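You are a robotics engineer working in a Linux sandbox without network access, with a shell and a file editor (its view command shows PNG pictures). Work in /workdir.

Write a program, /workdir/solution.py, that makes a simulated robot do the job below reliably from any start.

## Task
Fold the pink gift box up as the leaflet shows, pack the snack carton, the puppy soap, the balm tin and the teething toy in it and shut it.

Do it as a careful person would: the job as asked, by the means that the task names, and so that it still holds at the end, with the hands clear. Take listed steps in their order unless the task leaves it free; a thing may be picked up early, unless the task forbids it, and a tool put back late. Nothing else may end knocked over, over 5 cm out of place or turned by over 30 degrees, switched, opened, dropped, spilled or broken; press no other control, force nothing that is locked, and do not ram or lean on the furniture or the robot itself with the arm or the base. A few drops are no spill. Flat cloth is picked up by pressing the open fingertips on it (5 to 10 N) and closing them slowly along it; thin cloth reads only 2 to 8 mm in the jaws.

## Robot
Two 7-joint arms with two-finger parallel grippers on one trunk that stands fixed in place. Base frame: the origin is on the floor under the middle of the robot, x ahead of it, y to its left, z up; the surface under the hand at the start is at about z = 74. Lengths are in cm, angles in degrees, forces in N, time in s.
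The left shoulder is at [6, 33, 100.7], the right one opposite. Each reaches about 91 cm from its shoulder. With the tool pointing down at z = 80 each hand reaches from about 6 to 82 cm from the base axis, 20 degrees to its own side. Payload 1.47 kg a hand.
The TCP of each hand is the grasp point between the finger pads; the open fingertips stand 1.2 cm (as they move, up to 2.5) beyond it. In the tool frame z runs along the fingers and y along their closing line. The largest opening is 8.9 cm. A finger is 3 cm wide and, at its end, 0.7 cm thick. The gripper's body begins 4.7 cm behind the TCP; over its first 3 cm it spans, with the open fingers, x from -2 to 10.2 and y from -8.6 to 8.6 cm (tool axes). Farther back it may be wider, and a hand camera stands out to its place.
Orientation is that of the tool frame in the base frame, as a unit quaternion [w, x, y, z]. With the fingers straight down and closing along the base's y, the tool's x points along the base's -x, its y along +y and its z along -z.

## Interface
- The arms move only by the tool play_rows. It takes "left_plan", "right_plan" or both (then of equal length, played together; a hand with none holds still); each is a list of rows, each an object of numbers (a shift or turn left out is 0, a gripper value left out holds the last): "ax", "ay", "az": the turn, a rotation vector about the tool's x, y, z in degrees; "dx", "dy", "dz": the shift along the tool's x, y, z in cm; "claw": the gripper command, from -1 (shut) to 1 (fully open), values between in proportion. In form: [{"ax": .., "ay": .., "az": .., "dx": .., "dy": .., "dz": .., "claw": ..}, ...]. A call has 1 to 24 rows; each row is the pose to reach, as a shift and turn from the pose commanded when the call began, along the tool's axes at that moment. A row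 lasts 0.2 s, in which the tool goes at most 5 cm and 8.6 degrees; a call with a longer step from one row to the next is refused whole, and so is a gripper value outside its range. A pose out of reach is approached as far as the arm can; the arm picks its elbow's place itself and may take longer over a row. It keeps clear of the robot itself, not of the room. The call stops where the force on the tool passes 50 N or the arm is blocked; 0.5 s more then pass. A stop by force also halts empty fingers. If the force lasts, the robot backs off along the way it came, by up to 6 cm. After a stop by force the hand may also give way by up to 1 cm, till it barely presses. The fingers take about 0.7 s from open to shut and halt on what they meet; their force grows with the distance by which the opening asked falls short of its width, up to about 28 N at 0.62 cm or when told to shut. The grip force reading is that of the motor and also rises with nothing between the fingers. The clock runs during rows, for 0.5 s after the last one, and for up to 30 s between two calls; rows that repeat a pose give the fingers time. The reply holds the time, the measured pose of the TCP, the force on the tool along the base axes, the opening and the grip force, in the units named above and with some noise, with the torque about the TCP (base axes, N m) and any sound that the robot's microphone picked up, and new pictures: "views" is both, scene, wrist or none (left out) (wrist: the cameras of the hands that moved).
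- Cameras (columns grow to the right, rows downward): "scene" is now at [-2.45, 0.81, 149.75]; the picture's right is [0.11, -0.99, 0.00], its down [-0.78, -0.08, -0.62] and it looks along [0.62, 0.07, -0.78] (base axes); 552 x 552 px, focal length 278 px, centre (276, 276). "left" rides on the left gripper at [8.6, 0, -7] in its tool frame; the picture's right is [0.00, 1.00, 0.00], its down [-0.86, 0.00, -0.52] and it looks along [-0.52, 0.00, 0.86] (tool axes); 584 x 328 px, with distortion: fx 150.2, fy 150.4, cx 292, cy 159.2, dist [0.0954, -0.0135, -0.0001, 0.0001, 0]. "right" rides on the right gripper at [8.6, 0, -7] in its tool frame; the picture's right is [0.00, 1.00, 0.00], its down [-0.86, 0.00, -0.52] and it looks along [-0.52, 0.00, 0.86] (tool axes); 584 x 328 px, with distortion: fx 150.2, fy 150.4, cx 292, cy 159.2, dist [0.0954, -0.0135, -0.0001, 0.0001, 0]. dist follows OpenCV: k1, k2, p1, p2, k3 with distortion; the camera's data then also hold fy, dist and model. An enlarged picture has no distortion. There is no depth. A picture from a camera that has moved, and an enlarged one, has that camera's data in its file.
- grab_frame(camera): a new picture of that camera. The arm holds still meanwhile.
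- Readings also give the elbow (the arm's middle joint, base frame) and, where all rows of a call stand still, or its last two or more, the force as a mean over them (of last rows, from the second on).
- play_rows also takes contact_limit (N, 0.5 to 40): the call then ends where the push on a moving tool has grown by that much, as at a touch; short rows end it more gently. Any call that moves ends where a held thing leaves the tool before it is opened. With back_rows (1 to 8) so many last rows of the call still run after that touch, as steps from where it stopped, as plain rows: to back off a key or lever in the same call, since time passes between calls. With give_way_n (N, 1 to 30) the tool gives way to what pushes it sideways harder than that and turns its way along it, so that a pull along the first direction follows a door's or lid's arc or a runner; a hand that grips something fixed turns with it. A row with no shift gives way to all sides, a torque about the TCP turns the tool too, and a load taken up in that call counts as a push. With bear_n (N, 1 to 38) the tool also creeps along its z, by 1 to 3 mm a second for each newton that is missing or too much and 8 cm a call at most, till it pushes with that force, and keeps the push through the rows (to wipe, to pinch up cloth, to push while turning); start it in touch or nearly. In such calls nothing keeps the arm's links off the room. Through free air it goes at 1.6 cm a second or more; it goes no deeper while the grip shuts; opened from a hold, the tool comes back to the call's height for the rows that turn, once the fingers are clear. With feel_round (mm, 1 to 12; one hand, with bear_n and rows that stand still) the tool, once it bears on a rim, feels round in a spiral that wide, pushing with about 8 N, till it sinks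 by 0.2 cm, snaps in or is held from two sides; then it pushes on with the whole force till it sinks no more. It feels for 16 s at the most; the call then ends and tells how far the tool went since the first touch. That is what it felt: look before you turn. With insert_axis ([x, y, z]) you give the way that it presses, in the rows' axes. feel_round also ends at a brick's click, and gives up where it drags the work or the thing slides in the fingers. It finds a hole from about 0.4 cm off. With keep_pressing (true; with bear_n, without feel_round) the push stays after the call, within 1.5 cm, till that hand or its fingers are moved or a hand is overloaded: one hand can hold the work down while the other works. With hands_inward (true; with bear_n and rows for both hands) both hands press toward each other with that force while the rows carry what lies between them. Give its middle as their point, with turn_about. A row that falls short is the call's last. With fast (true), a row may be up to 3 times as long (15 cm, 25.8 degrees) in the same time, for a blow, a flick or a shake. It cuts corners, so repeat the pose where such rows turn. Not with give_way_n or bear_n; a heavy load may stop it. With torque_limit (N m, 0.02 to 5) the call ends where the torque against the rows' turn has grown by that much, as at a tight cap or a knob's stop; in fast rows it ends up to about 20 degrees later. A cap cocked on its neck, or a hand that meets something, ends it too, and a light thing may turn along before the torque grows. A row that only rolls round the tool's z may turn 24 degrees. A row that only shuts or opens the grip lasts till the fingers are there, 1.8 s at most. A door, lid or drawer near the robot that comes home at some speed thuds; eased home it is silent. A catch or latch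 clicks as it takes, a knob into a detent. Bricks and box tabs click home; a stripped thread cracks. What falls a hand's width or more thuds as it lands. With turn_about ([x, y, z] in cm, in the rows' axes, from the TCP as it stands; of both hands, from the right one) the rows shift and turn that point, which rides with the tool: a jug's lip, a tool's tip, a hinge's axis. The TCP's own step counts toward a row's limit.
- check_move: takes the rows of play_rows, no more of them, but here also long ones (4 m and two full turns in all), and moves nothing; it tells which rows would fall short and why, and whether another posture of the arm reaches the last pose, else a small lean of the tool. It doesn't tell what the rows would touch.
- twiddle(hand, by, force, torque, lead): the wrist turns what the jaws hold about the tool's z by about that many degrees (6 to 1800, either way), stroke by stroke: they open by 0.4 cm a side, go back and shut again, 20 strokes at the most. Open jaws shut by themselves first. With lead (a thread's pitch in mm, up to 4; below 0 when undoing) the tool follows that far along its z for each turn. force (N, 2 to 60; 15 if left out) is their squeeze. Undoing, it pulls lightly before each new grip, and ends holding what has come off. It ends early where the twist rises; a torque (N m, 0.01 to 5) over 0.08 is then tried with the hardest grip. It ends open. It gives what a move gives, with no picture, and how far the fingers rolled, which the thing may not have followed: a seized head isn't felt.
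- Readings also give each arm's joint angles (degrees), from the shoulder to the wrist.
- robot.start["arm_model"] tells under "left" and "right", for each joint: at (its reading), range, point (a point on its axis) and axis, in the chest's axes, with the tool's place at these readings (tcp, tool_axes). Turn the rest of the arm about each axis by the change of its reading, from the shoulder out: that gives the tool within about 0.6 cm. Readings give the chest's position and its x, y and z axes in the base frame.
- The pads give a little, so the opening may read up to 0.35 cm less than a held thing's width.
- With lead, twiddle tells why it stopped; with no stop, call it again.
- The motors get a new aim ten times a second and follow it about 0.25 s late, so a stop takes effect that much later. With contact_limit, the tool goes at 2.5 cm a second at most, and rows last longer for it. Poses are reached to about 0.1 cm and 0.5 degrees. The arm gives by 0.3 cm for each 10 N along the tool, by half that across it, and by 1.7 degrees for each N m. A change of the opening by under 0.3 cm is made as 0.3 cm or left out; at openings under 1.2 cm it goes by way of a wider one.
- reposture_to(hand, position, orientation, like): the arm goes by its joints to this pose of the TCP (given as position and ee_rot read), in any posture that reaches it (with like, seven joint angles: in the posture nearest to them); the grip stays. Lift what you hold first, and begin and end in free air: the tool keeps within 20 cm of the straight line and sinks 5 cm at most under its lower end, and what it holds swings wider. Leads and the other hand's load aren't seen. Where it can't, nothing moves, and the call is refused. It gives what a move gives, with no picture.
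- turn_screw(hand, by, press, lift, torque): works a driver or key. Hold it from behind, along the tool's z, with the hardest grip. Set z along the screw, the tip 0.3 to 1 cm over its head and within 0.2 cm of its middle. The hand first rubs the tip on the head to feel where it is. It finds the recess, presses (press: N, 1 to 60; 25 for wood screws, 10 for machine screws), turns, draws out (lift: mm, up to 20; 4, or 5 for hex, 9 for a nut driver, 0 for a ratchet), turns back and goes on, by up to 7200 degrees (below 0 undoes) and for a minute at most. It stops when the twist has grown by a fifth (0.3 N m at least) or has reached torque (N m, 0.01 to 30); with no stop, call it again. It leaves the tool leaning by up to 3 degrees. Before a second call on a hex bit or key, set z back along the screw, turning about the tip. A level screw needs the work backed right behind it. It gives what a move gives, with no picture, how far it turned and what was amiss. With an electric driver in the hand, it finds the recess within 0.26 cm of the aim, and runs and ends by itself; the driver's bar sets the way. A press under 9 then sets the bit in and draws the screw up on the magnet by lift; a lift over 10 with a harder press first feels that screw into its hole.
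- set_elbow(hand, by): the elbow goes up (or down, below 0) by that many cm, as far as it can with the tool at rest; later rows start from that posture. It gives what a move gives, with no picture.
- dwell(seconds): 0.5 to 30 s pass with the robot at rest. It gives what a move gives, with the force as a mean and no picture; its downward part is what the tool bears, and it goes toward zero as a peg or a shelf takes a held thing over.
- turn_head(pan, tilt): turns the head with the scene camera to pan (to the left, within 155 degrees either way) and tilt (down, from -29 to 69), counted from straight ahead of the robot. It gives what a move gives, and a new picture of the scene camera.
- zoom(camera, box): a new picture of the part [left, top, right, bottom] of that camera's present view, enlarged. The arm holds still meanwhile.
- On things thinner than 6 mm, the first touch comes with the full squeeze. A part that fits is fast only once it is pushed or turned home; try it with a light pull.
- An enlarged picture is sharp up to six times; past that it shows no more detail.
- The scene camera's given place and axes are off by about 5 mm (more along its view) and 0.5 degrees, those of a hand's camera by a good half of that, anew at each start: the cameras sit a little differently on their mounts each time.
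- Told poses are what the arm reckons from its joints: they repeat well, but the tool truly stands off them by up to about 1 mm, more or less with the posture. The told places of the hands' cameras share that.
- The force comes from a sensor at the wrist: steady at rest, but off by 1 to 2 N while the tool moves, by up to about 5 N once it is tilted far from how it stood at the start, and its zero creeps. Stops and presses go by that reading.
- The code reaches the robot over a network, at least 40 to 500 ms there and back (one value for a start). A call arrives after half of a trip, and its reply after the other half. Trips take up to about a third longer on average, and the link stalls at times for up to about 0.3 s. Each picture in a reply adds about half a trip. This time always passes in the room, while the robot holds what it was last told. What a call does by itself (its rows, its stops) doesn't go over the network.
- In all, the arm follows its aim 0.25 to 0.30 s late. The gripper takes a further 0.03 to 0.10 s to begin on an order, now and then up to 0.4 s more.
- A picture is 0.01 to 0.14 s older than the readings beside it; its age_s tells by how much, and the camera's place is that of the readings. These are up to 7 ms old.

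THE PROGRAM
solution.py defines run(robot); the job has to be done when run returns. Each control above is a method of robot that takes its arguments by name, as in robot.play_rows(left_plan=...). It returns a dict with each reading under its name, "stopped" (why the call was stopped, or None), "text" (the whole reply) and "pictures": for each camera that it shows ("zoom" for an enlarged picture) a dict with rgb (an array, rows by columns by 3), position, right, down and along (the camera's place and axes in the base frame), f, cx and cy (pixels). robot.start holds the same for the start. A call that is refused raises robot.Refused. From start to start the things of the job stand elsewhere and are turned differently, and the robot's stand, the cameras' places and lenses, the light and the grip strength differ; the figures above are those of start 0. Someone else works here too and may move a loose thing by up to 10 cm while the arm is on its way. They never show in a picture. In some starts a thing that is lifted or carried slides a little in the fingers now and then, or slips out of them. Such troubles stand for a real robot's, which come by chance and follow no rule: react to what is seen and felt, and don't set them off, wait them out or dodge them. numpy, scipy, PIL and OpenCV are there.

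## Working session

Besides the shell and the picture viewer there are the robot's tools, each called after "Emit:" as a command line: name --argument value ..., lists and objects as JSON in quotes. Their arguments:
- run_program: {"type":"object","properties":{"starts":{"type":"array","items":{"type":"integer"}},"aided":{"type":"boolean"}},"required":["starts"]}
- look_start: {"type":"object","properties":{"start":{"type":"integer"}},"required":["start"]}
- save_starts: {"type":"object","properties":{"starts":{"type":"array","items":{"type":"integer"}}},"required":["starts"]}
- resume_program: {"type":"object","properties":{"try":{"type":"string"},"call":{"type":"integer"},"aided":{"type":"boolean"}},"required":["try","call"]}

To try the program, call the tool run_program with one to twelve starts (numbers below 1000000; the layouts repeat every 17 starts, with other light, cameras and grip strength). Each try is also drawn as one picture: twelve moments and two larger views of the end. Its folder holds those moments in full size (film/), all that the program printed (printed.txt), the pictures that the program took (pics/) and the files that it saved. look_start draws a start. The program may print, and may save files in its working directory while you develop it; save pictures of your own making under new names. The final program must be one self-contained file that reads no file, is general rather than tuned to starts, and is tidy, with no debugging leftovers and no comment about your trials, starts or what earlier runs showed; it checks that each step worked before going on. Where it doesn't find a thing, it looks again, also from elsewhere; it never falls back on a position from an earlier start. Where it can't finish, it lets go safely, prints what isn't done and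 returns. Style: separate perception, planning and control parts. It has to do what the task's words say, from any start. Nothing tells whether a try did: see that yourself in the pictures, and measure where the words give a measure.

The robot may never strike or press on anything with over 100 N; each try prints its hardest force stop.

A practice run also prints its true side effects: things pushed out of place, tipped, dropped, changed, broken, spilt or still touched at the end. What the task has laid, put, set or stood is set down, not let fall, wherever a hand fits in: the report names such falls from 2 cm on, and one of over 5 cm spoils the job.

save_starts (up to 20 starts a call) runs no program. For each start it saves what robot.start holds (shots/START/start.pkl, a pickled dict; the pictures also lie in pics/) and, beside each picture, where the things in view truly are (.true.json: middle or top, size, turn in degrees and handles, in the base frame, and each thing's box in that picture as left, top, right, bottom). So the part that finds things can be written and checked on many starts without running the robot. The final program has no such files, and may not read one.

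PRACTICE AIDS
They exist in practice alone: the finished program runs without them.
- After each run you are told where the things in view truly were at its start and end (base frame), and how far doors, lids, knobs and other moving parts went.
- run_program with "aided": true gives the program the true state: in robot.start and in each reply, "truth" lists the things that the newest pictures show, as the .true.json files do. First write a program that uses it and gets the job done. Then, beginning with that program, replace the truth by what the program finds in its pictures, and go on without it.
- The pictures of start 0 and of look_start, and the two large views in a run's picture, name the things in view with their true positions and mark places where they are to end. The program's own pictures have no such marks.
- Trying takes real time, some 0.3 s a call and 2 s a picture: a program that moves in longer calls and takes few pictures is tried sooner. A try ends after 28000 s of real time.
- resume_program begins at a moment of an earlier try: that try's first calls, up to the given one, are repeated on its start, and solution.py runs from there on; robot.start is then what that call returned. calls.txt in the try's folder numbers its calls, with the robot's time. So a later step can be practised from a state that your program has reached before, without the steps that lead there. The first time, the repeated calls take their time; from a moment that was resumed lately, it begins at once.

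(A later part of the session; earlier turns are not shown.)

```bash
cd /workdir; cat src/g_control.py
```

```text
# ======================================================================================================
# Control
# ======================================================================================================

class Hand:
    """Moves one hand through poses in the base frame."""

    def __init__(self, link, side):
        self.link, self.side, self.name = link, side, HAND[side]
        start = link.robot.start
        self.arm = Arm(side, start['arm_model'][self.name], vec(*start['chest position']))
        self.aim = self.pose()

    def reading(self, what):
        return np.array(self.link.readings[f'{self.name}_{what}'], float)

    def pose(self):
        R = Rotation.from_quat(np.roll(self.reading('ee_rot'), -1)).as_matrix()
        return Pose(self.reading('position'), R, float(self.reading('width')))

    def joints(self):
        return self.reading('joint angles')

    def hull(self):
        return self.arm.forearm_hull(self.joints()) + hand_hull(self.pose())

    def resync(self):
        """Count further moves from where the hand is."""
        self.aim = self.pose()._replace(w=self.aim.w)

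    def _rows(self, way, step, turn):
        rows, last = [], self.aim
        for goal in way:
            goal = Pose(*(old if new is None else new for old, new in zip(last, goal)))
            swing = to_turn(last.R.T @ goal.R)
            count = max(1, int(np.ceil(max(norm(goal.p - last.p) / step, norm(swing) / turn) - 1e-6)))
            for t in np.linspace(0, 1, count + 1)[1:]:
                rows.append(Pose(last.p + (goal.p - last.p) * t, last.R @ from_turn(swing * t),
                                 last.w + (goal.w - last.w) * t))
            last = goal
        return rows

    def _encode(self, row):
        values = (*(row.p - self.aim.p) @ self.aim.R, *to_turn(self.aim.R.T @ row.R),
                  np.clip(2 * row.w / OPEN - 1, -1, 1))
        return dict(zip(('dx', 'dy', 'dz', 'ax', 'ay', 'az', 'claw'), np.round(values, 4).tolist()))

    def move(self, way, step=4.0, turn=7.5, carrying=False, **options):
        """Go through poses; False if a touch, the arm's reach or the loss of a load ended the move early."""
        rows = self._rows(way, step, turn)
        while rows:
            batch = rows[:24]
            plan = {f'{self.name}_plan': [self._encode(row) for row in batch]}
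            reply = self.link.call('play_rows', **plan, **options)
            stop = re.search(r'stopped in row (\d+)', reply['text']) if reply['stopped'] else None
            done = min(int(stop[1]), len(batch)) if stop else len(batch)
            self.aim = batch[done - 1]
            short = norm(self.pose().p - self.aim.p) if 'out of reach' in reply['text'] else 0
            if reply['stopped'] or short or 'bear_n' in options:
                self.resync()
            if short > 2.5 or reply['stopped'] and (carrying or 'left the tool' not in reply['text']):
                return False
            rows = self._rows(rows[done - 1 if stop else done:], step, turn)
        return True

    def shift(self, by, **options):
        return self.move([Pose(self.aim.p + by)], **options)

    def set_opening(self, w):
        self.move([Pose(w=w)] * 2)
        return self.pose().w

    def withdraw(self, distance):
        self.shift(-distance * self.aim.R[:, 2])
        self.resync()

    def rise_to(self, height):
        if self.aim.p[2] < TABLE + height:
            self.shift((TABLE + height - self.aim.p[2]) * Z)
            self.resync()

    def bear(self, force, direction=-Z, way=(Pose(),) * 4, **options):
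        """Push with a force, at rest or along a way."""
        return self.move(way, bear_n=force, insert_axis=(direction @ self.aim.R).tolist(), **options)

    def hold_down(self, force):
        self.bear(force, keep_pressing=True, give_way_n=1)

    def travel(self, goal, **options):
        """Go straight through free air, turning the way that the joints' ranges allow."""
        way, joints, here = [Pose(w=goal.w)], self.arm.posture(goal), self.joints()
        if joints is not None:
            for t in np.linspace(0, 1, int(np.abs(joints - here).max() / 30) + 2)[1:-1]:
                R = self.arm.forward(here + (joints - here) * t)[0].R
                way.append(Pose(self.aim.p + (goal.p - self.aim.p) * t, R))
        arrived = self.move(way + [goal], **options)
        self.resync()
        return arrived

    def reposture(self, goal):
        """Go by the joints to a pose, in an easy posture; needs room around the hand."""
        joints = self.arm.posture(goal)
        if joints is not None:
            quaternion = np.roll(Rotation.from_matrix(goal.R).as_quat(), 1)
            try:
                self.link.call('reposture_to', hand=self.name, position=goal.p.tolist(),
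                               orientation=quaternion.tolist(), like=joints.tolist())
            except self.link.robot.Refused:
                pass
            self.resync()
        self.travel(goal)

    def untwist(self):
        """Take up an easy posture again if the arm has drifted far from it; needs room around the hand."""
        joints = self.arm.posture(self.aim)
        if joints is not None and np.abs(joints - self.joints()).max() > 40:
            self.reposture(self.aim)


class Link:
    """The robot: its latest readings, its hands and its cameras."""

    def __init__(self, robot):
        self.robot, self.readings, self.clicks = robot, robot.start, 0
        self.hands = {side: Hand(self, side) for side in HAND}
        pictures = robot.start['pictures']
        self.cameras = {name: Camera(name, pictures[name], [0.25] * 6) for name in HAND.values()}
        self.cameras['scene'] = Camera('scene', pictures['scene'], (0.5, 0.5, 1, 0.5, 0.5, 0.5))
        self.head = View(self.cameras['scene'], pictures['scene'], []).told

    def call(self, control, **arguments):
        reply = getattr(self.robot, control)(**arguments)
        self.clicks += reply['text'].count('click')
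        if 'left_position' in reply:
            self.readings = reply
        return reply

    def wait(self, seconds):
        self.call('dwell', seconds=seconds)

    def look(self, name, points, margin=3):
        """An enlarged view of the points and a margin around them."""
        camera, eye, hull = self.cameras[name], self.head, []
        for hand in self.hands.values():
            if hand.name == name:
                p, R, _ = hand.pose()
                eye = Pose(p + R @ HAND_CAMERA.p, R @ HAND_CAMERA.R)
            else:
                hull += hand.hull()
        reply = self.call('zoom', camera=name, box=camera.window((points - eye.p) @ eye.R, margin))
        return View(camera, reply['pictures']['zoom'], hull)


class Bench:
    """What all steps share: the hands, and what is known of the table and the box."""

    def __init__(self, link):
        self.link, self.hands = link, link.hands
        self.box = self.edge = self.work = self.clutter = self.table_top = None

    def move(self, side, *way, **options):
        return self.hands[side].move([self.box.pose_to_base(pose) for pose in way], **options)

    def travel(self, side, pose):
        self.hands[side].travel(self.box.pose_to_base(pose))

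    def reposture(self, side, pose):
        self.hands[side].reposture(self.box.pose_to_base(pose))

    def shift(self, side, *by, **options):
        self.hands[side].shift(self.box.R @ vec(*by), **options)

    def pose(self, side):
        return self.box.pose_to_local(self.hands[side].pose())

    def park(self, side, height=16):
        self.hands[side].rise_to(height)
        self.travel(side, Pose(vec(side * 27, -4, height), leaning(side * 15, 0, 90 - 60 * side), 0))
        self.hands[side].untwist()

    def stand_aside(self):
        """Take both hands out of the head's view of the table."""
        for side, hand in self.hands.items():
            hand.rise_to(26)
            hand.reposture(Pose(vec(42, -side * 42, TABLE + 26), leaning(0, 0, -side * 90), OPEN))

    def look_at_table(self, camera='scene'):
        return self.link.look(camera, np.array(list(itertools.product((34, 100), (-35, 58), [TABLE]))))

    def track(self, *unknown, camera='scene'):
        """Measure the box anew; the creases named may be at any angle.

        If it isn't where it was, search the table with the head's camera, then with those of the hands.
        """
        def measure(guess):
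            view = self.link.look(camera, np.vstack(guess.outlines()))
            box = measure_box(guess, view, unknown)
            return {agreement(box, view): box}

        fits = measure(self.box)
        for name, enough in (('scene', 0.8), ('right', 0.55), ('left', 0.55)):
            if max(fits) < enough:
                fits.update(measure(search_box(self.box, self.look_at_table(name))))
        if max(fits) < 0.55:
            raise Unfinished('the box is not to be seen as it should be')
        self.box = fits[max(fits)]
        return self.box

    def hover(self, side, pose):
        """Go to a pose near the box, and follow the box if it was moved meanwhile."""
        for _ in range(4):
            before = self.box
            self.travel(side, pose)
            if norm(self.track().to_base(pose.p) - before.to_base(pose.p)) < 1:
                return
        raise Unfinished('the box does not lie still')

    def in_place(self, slack=1):
        u, v, _ = self.work.to_local(self.box.origin)
        return max(abs(u) / 1.5, abs(v) / 0.4, abs(wrap(self.box.yaw - self.work.yaw)) / 1.2) < slack

    def pinch_front(self, side):
        pose = front_pinch_pose(side)
        self.reposture(side, shifted(pose, side * 10, -1, 9))
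        self.hover(side, shifted(pose, 0, 0, 5))
        if self.move(side, pose, step=0.5, contact_limit=5) and self.hands[side].set_opening(0) < 0.7:
            return True
        self.release_front(side)
        return False

    def release_front(self, side):
        self.shift(side, 0, 0, 0.3)
        self.hands[side].set_opening(front_pinch_pose(side).w)
        self.hands[side].withdraw(6)

    def drag_box(self, place):
        """Slide the box, which the left hand pinches, to a place."""
        self.hands[LEFT].move([place.pose_to_base(self.pose(LEFT))._replace(w=None)], step=0.8, turn=2)
        self.box = self.box.changed(place.place())

    def bring_box(self, place):
        """Take the box by its front wall and slide it to a place."""
        if self.pinch_front(LEFT):
            self.track()
            self.drag_box(place)
            self.release_front(LEFT)
        self.park(LEFT)
        self.track()

    def realign(self, slack):
        """Bring the box back to the work place if it has strayed."""
        def fetch():
            if not self.in_place(slack):
                self.bring_box(self.work)
            return self.in_place(slack)

        insist('bring the box back into place', fetch)

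    def let_go(self):
        """Take both hands off whatever they hold, and out of the way."""
        for hand in self.hands.values():
            hand.resync()
            hand.set_opening(min(OPEN, hand.pose().w + 1.5))
            hand.withdraw(8)
            hand.rise_to(26)

    def survey(self):
        """Find the blank, the table's edge and the place to work at."""
        self.stand_aside()
        view = self.look_at_table()
        self.box = fit_box(search_box(Box({'x': 60, 'y': 0, 'yaw': 0}), view), [view], calibrate=True)
        self.track()
        for _ in range(3):
            view = self.look_at_table()
            self.edge = find_table_edge(view)
            if self.edge:
                self.clutter = Clutter(view, self.box, self.edge)
                self.table_top = chart_table_top(view, self.edge)
                self.work = plan_work_place(self.edge, self.clutter)
                return
        raise Unfinished("the table's edge is not to be seen")

    def calibrate(self):
        """Learn the cameras' mounts from views of the blank, two of them from opposite sides."""
        self.track()
        views, near = [], self.pose(LEFT).R[0, 0] < 0
        for side, u, camera in ((LEFT, 0, 180 * near), (LEFT, 0, 180 * (not near)), (RIGHT, 5, 0)):
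            if side == RIGHT:
                self.park(LEFT, 26)
            self.hands[side].rise_to(26)
            self.travel(side, Pose(vec(u, 5 - u, 26), leaning(0, 0, camera), OPEN))
            views.append(self.link.look(HAND[side], np.vstack(self.box.outlines())))
        self.park(RIGHT, 26)
        views.append(self.link.look('scene', np.vstack(self.box.outlines())))
        mounts = [view.camera.mount for view in views]
        self.box = fit_box(self.box, views, calibrate=True)
        if min(agreement(self.box, view) for view in views) < 0.6:
            for view, mount in zip(views, mounts):
                view.camera.mount = mount
            return False
        self.edge = find_table_edge(self.look_at_table()) or self.edge
        self.work = plan_work_place(self.edge, self.clutter)
        return True


def insist(what, step, tries=3):
    """Repeat a step till its check says that it worked."""
    if not any(step() for _ in range(tries)):
        raise Unfinished(f'could not {what}')


class Folder:
    """Folds the walls of the box up and locks them."""

    def __init__(self, bench):
        self.bench, self.hands, self.wait = bench, bench.hands, bench.link.wait

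    def slide_blank(self):
        """Slide the blank to the work place under the open fingertips of the left hand."""
        bench, hand = self.bench, self.hands[LEFT]
        if bench.in_place():
            return True
        R = leaning(0, 0, 0 if wrap(bench.work.yaw - bench.box.yaw) < -20 else 180)
        bench.hover(LEFT, tips_at(DRAG_POINT + 5 * Z, R, OPEN))
        bench.move(LEFT, tips_at(DRAG_POINT + 0.6 * Z, R, OPEN))
        hand.bear(10)
        for _ in range(8):
            grip, start = bench.pose(LEFT)._replace(w=None), hand.pose()
            if (bench.in_place() or norm((grip.p - DRAG_POINT)[:2]) > 4 or abs(grip.R[1, 0]) > 0.5
                    or abs(hand.joints()[6]) > 140):
                break
            place = plan_slide(bench.box, bench.work, bench.edge, bench.clutter)
            # The wrist gives before the card starts to slide, and the fingertips creep on it.
            leg, turn = place.to_base(grip.p) - start.p, place.yaw - bench.box.yaw
            goal = Pose(start.p + 1.08 * leg + 0.3 * unit(leg), rot(Z, 1.2 * turn) @ start.R)
            hand.bear(10, way=[goal, goal], step=0.6)
            bench.box = bench.box.changed(place.place())
            bench.track()
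        hand.rise_to(6)
        bench.track()
        return bench.in_place(1.4)

    def hold(self, side, u, v, w=0, above=10):
        pose = holding_pose(side, u, v, w)
        self.bench.hover(side, shifted(pose, 0, -v, above))
        self.bench.move(side, pose)
        self.hands[side].hold_down(30)
        self.bench.track()

    def lid_end(self, angle, aside=0):
< truncated lines 351-481 >
...  rock = -lean if w < 1.3 else rock
            pivot, turn, lean = p + R[:, 2] * tip_depth(w) + side * w / 2 * X, rot(Y, side * rock), lean + rock
            rocked = bench.box.pose_to_base(Pose(pivot + turn @ (p - pivot), turn @ R))
            hand.bear(4, side * bench.box.R[:, 0], [rocked] * 4, turn=1.5)
        if hand.pose().w > 1.2:
            return False
        hand.set_opening(3)
        hand.withdraw(6)
        bench.track()
        on_top = tips_at((side * 8.5, -1.5, 7), leaning(0, -15, 90))
        bench.move(side, shifted(on_top, 0, 0, 1), on_top)
        hand.bear(25, way=[Pose()] * 5)
        hand.withdraw(2)
        return bench.link.clicks > clicks

    def pinch_side(self, side):
        pose = side_pinch_pose(side)
        self.bench.move(side, shifted(pose, 0, -1, 5), pose)
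        self.hands[side].set_opening(0)

    def run(self):
        bench, left, right = self.bench, self.hands[LEFT], self.hands[RIGHT]
        insist('slide the blank to the edge', self.slide_blank, 6)
        insist('measure the blank', bench.calibrate)
        insist('slide the blank to the edge', self.slide_blank, 6)
        insist('lift the back wall', self.start_back_wall)
        insist('fold the back wall', self.set_back_wall)
        bench.move(LEFT, self.lid_end(72, 12))
        bench.park(LEFT)
        self.hold(LEFT, 4, 2)
        bench.park(RIGHT)
        insist('fold the front wall', self.set_front_wall)
        for end in ('back', 'front'):
            insist(f'fold the right {end} ear', lambda: self.fold_ear(RIGHT, end))
        bench.park(RIGHT)
        left.withdraw(9)
        bench.park(LEFT)
        bench.track()
        bench.realign(1.5)
        self.hold(RIGHT, 4, 0)
        for end in ('back', 'front'):
            insist(f'fold the left {end} ear', lambda: self.fold_ear(LEFT, end))
        insist('straighten the back wall', self.straighten_back_wall)
        insist('roll the left side in', lambda: self.roll_side(LEFT))
        right.hold_down(6)
        insist('lock the left side', lambda: self.lock_side(LEFT))
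        right.withdraw(9)
        bench.park(RIGHT)
        bench.track()
        self.pinch_side(LEFT)
        bench.track()
        insist('roll the right side in', lambda: self.roll_side(RIGHT))
        insist('lock the right side', lambda: self.lock_side(RIGHT))
        bench.work = bench.work.moved(4, 6)
        bench.drag_box(bench.work)
        left.set_opening(3)
        for side in (RIGHT, LEFT):
            self.hands[side].withdraw(6)
            bench.shift(side, side * 12, -2, 2)
            bench.park(side)
        bench.track()


class Packer:
    """Lays the goods into the open box with the right hand."""

    def __init__(self, bench):
        self.bench, self.hand, self.link = bench, bench.hands[RIGHT], bench.link
        self.waiting = {good.name: good for good in (CARTON, SOAP, TIN, TOY)}
        self.attempts = dict.fromkeys(self.waiting, 0)

    def search(self):
        """Look for the waiting goods from the hand, then from the head."""
        bench, chart = self.bench, self.bench.table_top

        def find_all(view):
            return list(filter(None, (find_good(good, view, chart) for good in self.waiting.values())))

        self.hand.rise_to(22)
        self.hand.travel(Pose(vec(bench.edge.origin[0] + 8, -14, TABLE + 24), leaning(-25, 0, 165), OPEN))
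        self.hand.untwist()
        seen = find_all(self.link.look('right', chart.points[chart.y < 5]))
        if not seen:
            bench.stand_aside()
            seen = find_all(bench.look_at_table())
        return seen

    def sight(self, good, point, surface=None):
        """Look for a good near a point, from the hand."""
        view = self.link.look('right', point[None], 10)
        return find_good(good, view, self.bench.table_top.part(point, 15), surface)

    def approach(self, slot, found, neighbours):
        """Go above a good till it is seen where it was thought to be; gives that sighting and the grip."""
        for attempt in range(5):
            grip = found and plan_grip(slot, found.frame, neighbours, self.hand.arm)
            if not grip:
                break
            shift = plan_room(self.bench.box, grip)
            if shift:
                self.bench.bring_box(self.bench.box.moved(-shift - 1, 0))
            above = shifted(grip, 0, 0, 7)._replace(w=OPEN)
            if attempt and norm(above.p - self.hand.pose().p) < 0.6:
                return found, grip
            if norm(to_turn(above.R.T @ self.hand.aim.R)) > 30:
                self.hand.rise_to(18)
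                self.hand.reposture(shifted(above, -5, 0, 7))
            self.hand.travel(above)
            found = self.sight(found.good, found.frame.origin + Z)
        return found, None

    def pull_clear(self, slot, found, neighbours):
        """Drag a good that can't be gripped a little way, under the shut fingertips."""
        hand = self.hand
        found, touch = self.approach(slot._replace(across=None, width=0, pitch=10), found, [])
        if touch:
            hand.set_opening(0)
            hand.move([touch], step=0.4, contact_limit=2)
            pull = plan_pull(found.frame.origin, neighbours, self.bench.box)
            hand.bear(5, way=[Pose(), Pose(), shifted(hand.aim, *pull)], step=0.4)

    def holds(self):
        return self.hand.reading('gripper_force') > 2.5

    def pick(self, found, grip):
        """Grip a good and lift it a little, if it still lies where the fingers come down."""
        hand, wide, place = self.hand, min(OPEN, grip.w + JAW_PLAY), found.frame.origin
        hand.move([shifted(grip, 0, 0, 4)._replace(w=wide)])
        hand.move([grip._replace(w=wide)], step=0.4, contact_limit=4)
        found = self.sight(found.good, place + Z, found.on)
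        if hand.pose().p[2] < grip.p[2] + 0.7 and not (found and norm(found.frame.origin - place) > 1.5):
            w = hand.set_opening(grip.w - 0.35)
            if self.holds() and abs(w - grip.w) < 0.45:
                return True
        hand.set_opening(wide)
        return False

    def carry(self, way):
        return self.hand.move(way, step=2, turn=6, carrying=True) and self.holds()

    def lay(self, slot):
        """Carry a good low to the side of the box, lift it over the wall and set it down."""
        bench, hand, goal = self.bench, self.hand, laying_pose(slot)._replace(w=None)
        if not hand.shift(2.8 * Z, step=1, carrying=True):
            return False
        beside = bench.box.to_base(BESIDE_BOX + max(hand.aim.p[2] - TABLE, 6.3) * Z)
        if not self.carry(plan_carry(hand.aim, hand.joints()[6], beside, bench.box.yaw - 90, hand.arm)):
            return False
        bench.track()
        way = [goal._replace(p=vec(17, -2, goal.p[2] + 4)), goal._replace(p=vec(15, -2, goal.p[2] + 7.5))]
        for inward in (0, 0.8, 1.6):
            spot = shifted(goal, *(-inward * unit(vec(slot.u, slot.v, 0))))
            if not self.carry(map(bench.box.pose_to_base, [*way, shifted(spot, 0, -0.3, 7.5)])):
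                return False
            descent = shifted(spot, 0, -0.3, 2.6), shifted(spot, 0, 0, 2.3), shifted(spot, 0, 0, -0.15)
            bench.move(RIGHT, *descent, step=0.3, contact_limit=2, carrying=True)
            if bench.pose(RIGHT).p[2] < goal.p[2] + 3.3:
                hand.move([Pose(w=w) for w in sweep(slot.width, slot.width + 0.7, 0.35)])
                bench.shift(RIGHT, -np.sign(slot.u) * 0.3, 0, 3, step=1)
                return True
            way = [shifted(spot, 0, -0.3, 7.5)]
        return False

    def put_aside(self):
        """Set a good that is still in the hand down beside the box."""
        hand, height = self.hand, self.hand.aim.p[2] - TABLE
        hand.move([Pose(self.bench.box.to_base(BESIDE_BOX + height * Z))], step=2)
        hand.shift((2 - height) * Z, step=0.4, contact_limit=2)
        hand.set_opening(OPEN)

    def is_packed(self, good):
        bench, above = self.bench, Pose(vec(1, -1, 16), leaning(0, -10, -90), OPEN)
        self.hand.rise_to(14)
        if bench.pose(RIGHT).p[0] > 10:
            bench.travel(RIGHT, shifted(above, 27, -2, 4))
        bench.move(RIGHT, above)
        found = self.sight(good, bench.box.to_base(1.3 * Z))
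        return found is not None and found.on == 'box' and norm(found.frame.origin - bench.box.origin) < 9

    def pack_next(self):
        """Try the nearest good that lies free, so that none is carried over another."""
        def neighbours(found):
            return [other for other in seen if other.good is not found.good]

        def hardship(found):
            blocked = not plan_grip(SLOTS[found.good.name], found.frame, neighbours(found), self.hand.arm)
            distance = norm(found.frame.origin - self.bench.box.to_base(BESIDE_BOX))
            return blocked, self.attempts[found.good.name] // 2, distance

        seen = self.search()
        found = min(seen, key=hardship, default=None)
        name = found.good.name if found else min(self.waiting, key=self.attempts.get)
        self.attempts[name] += 1
        if self.attempts[name] > 8:
            raise Unfinished(f'could not pack the {name}')
        if found and found.on != 'box':
            if hardship(found)[0] or self.attempts[name] % 3 == 0:
                return self.pull_clear(SLOTS[name], found, neighbours(found))
            found, grip = self.approach(SLOTS[name], found, neighbours(found))
            if not (grip and self.pick(found, grip) and self.lay(SLOTS[name])):
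                return self.put_aside() if self.holds() else None
        if self.is_packed(self.waiting[name]):
            del self.waiting[name]

    def run(self):
        while self.waiting:
            self.bench.realign(10)
            self.pack_next()
        self.bench.shift(RIGHT, 20, -3, 0)
        self.bench.park(RIGHT)


class Closer:
    """Folds the lid's wings and tuck flap, and shuts the lid with them inside."""

    def __init__(self, bench):
        self.bench, self.hands, self.wait = bench, bench.hands, bench.link.wait

    def hold_front(self, side):
        """Hold the box down by its front wall."""
        insist('take hold of the front wall', lambda: self.bench.pinch_front(side))
        self.hands[side].hold_down(15)
        self.bench.track()

    def fold_wing(self, side):
        bench, name = self.bench, f'{HAND[side]} wing'
        first = max(0, bench.box[name] - 20)

        def pose(angle):
            return with_lid(bench.box, wing_pose(side, angle))

        astride = shifted(pose(first), 0, 3.2 * (first < 20), 0)
        bench.reposture(side, shifted(astride, side * 5, 0, 7))
        bench.move(side, astride)
        bench.move(side, *map(pose, sweep(first, 154, 7)), step=0.5)
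        bench.move(side, pose(178), pose(178))
        self.wait(6)
        doubled = 0.45 < self.hands[side].pose().w < 1.0
        bench.move(side, *map(pose, (150, 130, 110, 95, 80)), shifted(pose(80), side * 10, 0, 6))
        bench.box = bench.box.changed({name: WING_AT_REST})
        bench.track(*[name] * (not doubled))
        return doubled

    def fold_flap(self):
        bench = self.bench
        first = bench.box['flap']

        def pose(angle, w=0):
            return with_lid(bench.box, flap_pose(angle, w))

        bench.reposture(RIGHT, shifted(pose(first, 3), 14, 0, 3))
        bench.move(RIGHT, pose(first, 3), step=2)
        self.hands[RIGHT].set_opening(0)
        bench.move(RIGHT, *map(pose, sweep(first, 95, 5)))
        held = 0.15 < self.hands[RIGHT].pose().w < 0.6
        bench.move(RIGHT, *map(pose, sweep(95, 55, 7)))
        self.hands[RIGHT].set_opening(3)
        bench.shift(RIGHT, 13, 0, 2)
        bench.box = bench.box.changed({'flap': FLAP_AT_REST * held})
        bench.track(*['flap'] * (not held))
        return held

    def back_up(self):
        """Put the right fingers behind the box, so that it doesn't slide away."""
        bench = self.bench
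        bench.reposture(RIGHT, shifted(backstop_pose(), 14, 2, 10))
        bench.track()
        bench.move(RIGHT, shifted(backstop_pose(), 0, 1.5, 0))
        bench.move(RIGHT, backstop_pose(), step=0.5)

    def tuck_flap(self):
        """Astride the lid's front crease, bend the flap in and lower it behind the front wall."""
        bench = self.bench
        lid = bench.box['lid'] + (bench.box['back'] - 90) * (1 + WALL / LID_LENGTH)
        if lid < 25:
            # The jaws open while the flap still slopes up, or the rear finger would drag the lid back.
            stations = ((lid, FLAP_AT_REST - lid, 0, 0), (lid + 2, 62 - lid, 0, 0), (lid + 3, 72 - lid, 0, 0),
                        *[(lid + 3, 72 - lid, 0, 5)] * 3, (lid + 4, 90, 0, 5), (lid + 5, 104, 0, 5),
                        (lid + 8, 104, 0), (lid / 2 + 20, 96, 0), (lid / 4 + 32, 88, 0), (40, 92, 8))
        else:
            stations = ((lid - 5, 60, 8), (lid, 75, 10), (lid / 2 + 24, 88, 12))
        way = [lid_grip_pose(*station) for station in (*stations, (48, 100, 14))]
        self.hands[LEFT].rise_to(way[0].p[2] + 4)
        bench.move(LEFT, shifted(way[0], 0, 0, 4))
        bench.move(LEFT, *way, step=0.55)
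        bench.move(LEFT, *(lid_grip_pose(50, flap, 17, gap=0.3) for flap in (110, 118, 122)), step=0.3)
        way = [lid_grip_pose(lid, 122, 18, gap=0.3) for lid in (56, 62, 68)]
        return bench.move(LEFT, *way, lid_grip_pose(76, 114, 13, radius=2.1), step=0.3, contact_limit=8)

    def press_lid(self):
        for lid in (78, 85, 91):
            self.bench.move(LEFT, lid_press_pose(lid), step=0.3, contact_limit=12)
        self.wait(5)

    def is_shut(self):
        """Look at the lid from the side."""
        bench = self.bench
        bench.move(RIGHT, Pose(vec(18, 0, 16), leaning(37, 0, 0), OPEN))
        if looks_shut(bench.box, bench.link.look('right', np.vstack(bench.box.outlines()))):
            return True
        bench.box = bench.box.changed({'lid': 50, 'flap': 60})
        bench.track('lid', camera='right')
        return False

    def shut_lid(self):
        bench, hand = self.bench, self.hands[LEFT]
        tucked = bench.box['lid'] > FLAP_ENTERS
        self.back_up()
        if tucked:
            bench.move(LEFT, shifted(lid_press_pose(78), 0, 0, 7))
        if tucked or self.tuck_flap():
            self.press_lid()
        hand.set_opening(OPEN)
        hand.withdraw(8)
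        bench.shift(LEFT, -20, 0, 6)
        bench.shift(RIGHT, 12, 2, 6)
        return self.is_shut()

    def run(self):
        bench = self.bench
        bench.realign(3)
        self.hold_front(RIGHT)
        insist('fold the left wing', lambda: self.fold_wing(LEFT))
        bench.release_front(RIGHT)
        bench.shift(RIGHT, 12, 0, 2)
        self.hold_front(LEFT)
        insist('fold the tuck flap', self.fold_flap)
        insist('fold the right wing', lambda: self.fold_wing(RIGHT))
        bench.release_front(LEFT)
        insist('shut the lid', self.shut_lid)
        bench.park(RIGHT)
```

```bash
cd /workdir; sed -n 348,484p src/g_control.py; cat src/h_run.py
```

```text
        self.bench.track()

    def lid_end(self, angle, aside=0):
        return back_lift_pose(self.bench.box, angle, aside)

    def start_back_wall(self):
        """Tip the blank over the table's edge to get under the lid's end, and raise that."""
        bench = self.bench
        bench.hover(LEFT, shifted(self.lid_end(3, 4), 0, 0, 5))
        tipping = tips_at((4, -9, 0.5), leaning(15, 0, 60))
        bench.hover(RIGHT, shifted(tipping, 0, 0, 6))
        bench.move(LEFT, shifted(self.lid_end(3, 4), 0, 0, 5), self.lid_end(8, 4))
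        bench.move(RIGHT, tipping)
        bench.move(RIGHT, shifted(tipping, 0, 0, -0.9), step=0.25)
        bench.move(LEFT, self.lid_end(8), step=1)
        bench.move(RIGHT, shifted(tipping, 0, 0, 0.5), step=0.3)
        self.hands[RIGHT].rise_to(7)
        pose = holding_pose(RIGHT, 2, 0)
        bench.travel(RIGHT, shifted(pose, 0, 0, 4))
        bench.move(RIGHT, pose)
        self.hands[RIGHT].hold_down(30)
        if bench.track('back')['back'] > 3:
            bench.move(LEFT, *map(self.lid_end, [*sweep(10, 28, 3), *sweep(35, 85, 5), *sweep(80, 30, 10)]))
        else:
            self.hands[LEFT].withdraw(8)
        self.hands[RIGHT].rise_to(6)
        return bench.track('back')['back'] > 25

    def set_back_wall(self, overfold=160):
        """Lay the back wall over till its crease keeps it upright."""
        bench = self.bench
        self.hold(RIGHT, 18.5, 1.3, w=5, above=4)
        down_the_lid = [back_press_pose(128, radius) for radius in (17, 12, 8, 4.6)]
        bench.move(LEFT, *map(self.lid_end, sweep(bench.box['back'] - 8, 130, 5)))
        bench.move(LEFT, *down_the_lid, step=1.5)
        bench.move(LEFT, *map(back_press_pose, sweep(130, overfold, 3)))
        self.wait(15)
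        bench.move(LEFT, *map(back_press_pose, sweep(overfold - 5, 130, 5)), *down_the_lid[::-1], step=1.5)
        bench.move(LEFT, *map(self.lid_end, sweep(128, 72, 5)))
        bench.box = bench.box.changed({'back': 90, 'left back ear': -18, 'right back ear': -18})
        return bench.track('back')['back'] > 83

    def set_front_wall(self, overfold=164):
        """Lift the front wall from below and lay it over till its crease keeps it upright."""
        bench = self.bench
        first = max(-12, bench.box['front'] - 25)
        under = front_wall_pose(first)
        bench.travel(RIGHT, shifted(under, 0, -2, 10))
        bench.move(RIGHT, shifted(under, 0, -2, 3))
        if bench.move(RIGHT, shifted(under, 0, -2, 0), under, step=0.5, contact_limit=8):
            bench.move(RIGHT, *map(front_wall_pose, [*sweep(first + 4, 140, 4.7), *sweep(143, overfold, 3)]))
            self.wait(15)
            bench.move(RIGHT, *map(front_wall_pose, sweep(155, 60, 8)))
            bench.box = bench.box.changed({'front': 90, 'left front ear': -28, 'right front ear': -28})
        bench.shift(RIGHT, 0, -2, 6)
        bench.park(RIGHT, 12)
        return bench.track('front')['front'] > 83

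    def fold_ear(self, side, end, overfold=150):
        bench, name = self.bench, f'{HAND[side]} {end} ear'
        first = max(-42, bench.box[name] - 22)

        def pose(angle):
            return (back_ear_pose if end == 'back' else front_ear_pose)(side, angle)

        if end == 'back':
            bench.travel(side, shifted(pose(first), side * 8, 1, 8))
            bench.move(side, shifted(pose(first), side * 5, 1.5, 0.3), shifted(pose(first), 0, 1.5, 0.1), step=2)
        else:
            bench.travel(side, shifted(pose(first), 0, -1.5, 7))
            bench.move(side, shifted(pose(first), 0, -1.5, 0), step=2)
        bench.move(side, *map(pose, [*sweep(first, 90, 7), *sweep(95, overfold, 6.2)]))
        self.wait(15)
        bench.move(side, *map(pose, sweep(overfold, 85, 8.2)))
        self.hands[side].withdraw(9)
        bench.shift(side, side * 10, 0, 1)
        bench.box = bench.box.changed({name: 90})
        return bench.track(name)[name] > 78

    def straighten_back_wall(self):
        """Folding its ears pushes the back wall outward; push it upright again."""
        bench = self.bench
        bench.travel(LEFT, self.lid_end(74, 10))
        bench.move(LEFT, self.lid_end(74))
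        bench.move(LEFT, self.lid_end(85), self.lid_end(96), step=0.8)
        bench.move(LEFT, self.lid_end(76), self.lid_end(76, 12), step=2)
        return bench.track('back')['back'] > 85

    def touch_side_edge(self, side, v):
        """Bring the back of a finger to the free edge of a side, where that juts over the table."""
        bench, pose = self.bench, side_roll_pose(side, v, 0, 0, 12)
        bench.travel(side, shifted(pose, side * 1.2, 0, 9))
        bench.move(side, shifted(pose, side * 1.2, 0, 4.2))
        if bench.move(side, shifted(pose, side * 1.2, 0, 0), contact_limit=4, step=0.5):
            bench.move(side, shifted(pose, -side * 0.8, 0, 0), contact_limit=1.5, step=0.1)
            miss = bench.pose(side).p[0] - pose.p[0]
            if abs(miss) < 0.7:
                bench.box = bench.box.changed(dict(zip('xy', bench.box.to_base((miss / 2, 0, 0)))))
                return True
        bench.shift(side, side * 1.5, 0, 0)
        bench.park(side)
        bench.track()
        return False

    def roll_side(self, side):
        """Buckle a side at its top crease, raise the outer wall and roll the inner one in over the ears."""
        bench = self.bench

        def roll(v, *stations, **options):
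            bench.move(side, *(side_roll_pose(side, v, *station) for station in stations), **options)

        v = np.clip(-1.9 - bench.edge.to_local(bench.box.to_base((side * 24, 0, 0)))[1], -5.6, -5)
        if not self.touch_side_edge(side, v):
            return False
        roll(v, (3, 3, 12), (7, 9, 12), (10, 17, 10), (12, 27, 3), (13, 40, 0), (13, 55, 0), step=0.4, turn=4)
        roll(v, (13, 68, 3), (13, 78, 18), (13, 90, 22, 3.2), (12, 110, 30, 3.2), (10, 130, 30, 3.2),
             (8, 140, 30, 3.2), step=0.5, turn=4)
        self.wait(3)
        roll(v, (10, 128, 55, 2.6), step=0.5, turn=4)
        raising = ((v, 22, 55, 0), (-3.5, 40, 55, 0), (-2.5, 55, 48, -5), (-2.5, 72, 33, -10),
                   (-2.5, 87, 18, -15))
        bench.move(side, *(side_raise_pose(side, *station) for station in raising), step=0.4, turn=4)
        roll(-2.5, (88, 120, 15, 3.8, -15, None), (89, 140, 8, 4.0, -15, None),
             (90, 148, 2, 4.4, -15, 3.2, 99), (90, 159, -2, 4.8, -15, 2.6, 98), step=0.3, turn=3)
        bench.box = bench.box.changed({f'{HAND[side]} {part}': 90 for part in SIDE_PARTS})
        return True

    def lock_side(self, side):
        """Squeeze the double wall, rock it till its tabs are over their slots, and press it home."""
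        bench, hand, lean, clicks = self.bench, self.hands[side], -2, self.bench.link.clicks
        hand.set_opening(0)
        for rock in (0, 4, 3, -5, 0):
            p, R, w = bench.pose(side)
            rock = -lean if w < 1.3 else rock
            pivot, turn, lean = p + R[:, 2] * tip_depth(w) + side * w / 2 * X, rot(Y, side * rock), lean + rock
            rocked = bench.box.pose_to_base(Pose(pivot + turn @ (p - pivot), turn @ R))
            hand.bear(4, side * bench.box.R[:, 0], [rocked] * 4, turn=1.5)
def run(robot):
    bench = Bench(Link(robot))
    steps = {'find the box': bench.survey, 'fold the box up': Folder(bench).run,
             'pack the goods': Packer(bench).run, 'shut the box': Closer(bench).run}
    for index, step in enumerate(steps.values()):
        try:
            step()
        except (Unfinished, robot.Refused) as trouble:
            bench.let_go()
            print(f'Not done: {", ".join(list(steps)[index:])} ({trouble}).')
            return
    print('The gift box is folded, packed and shut.')
```

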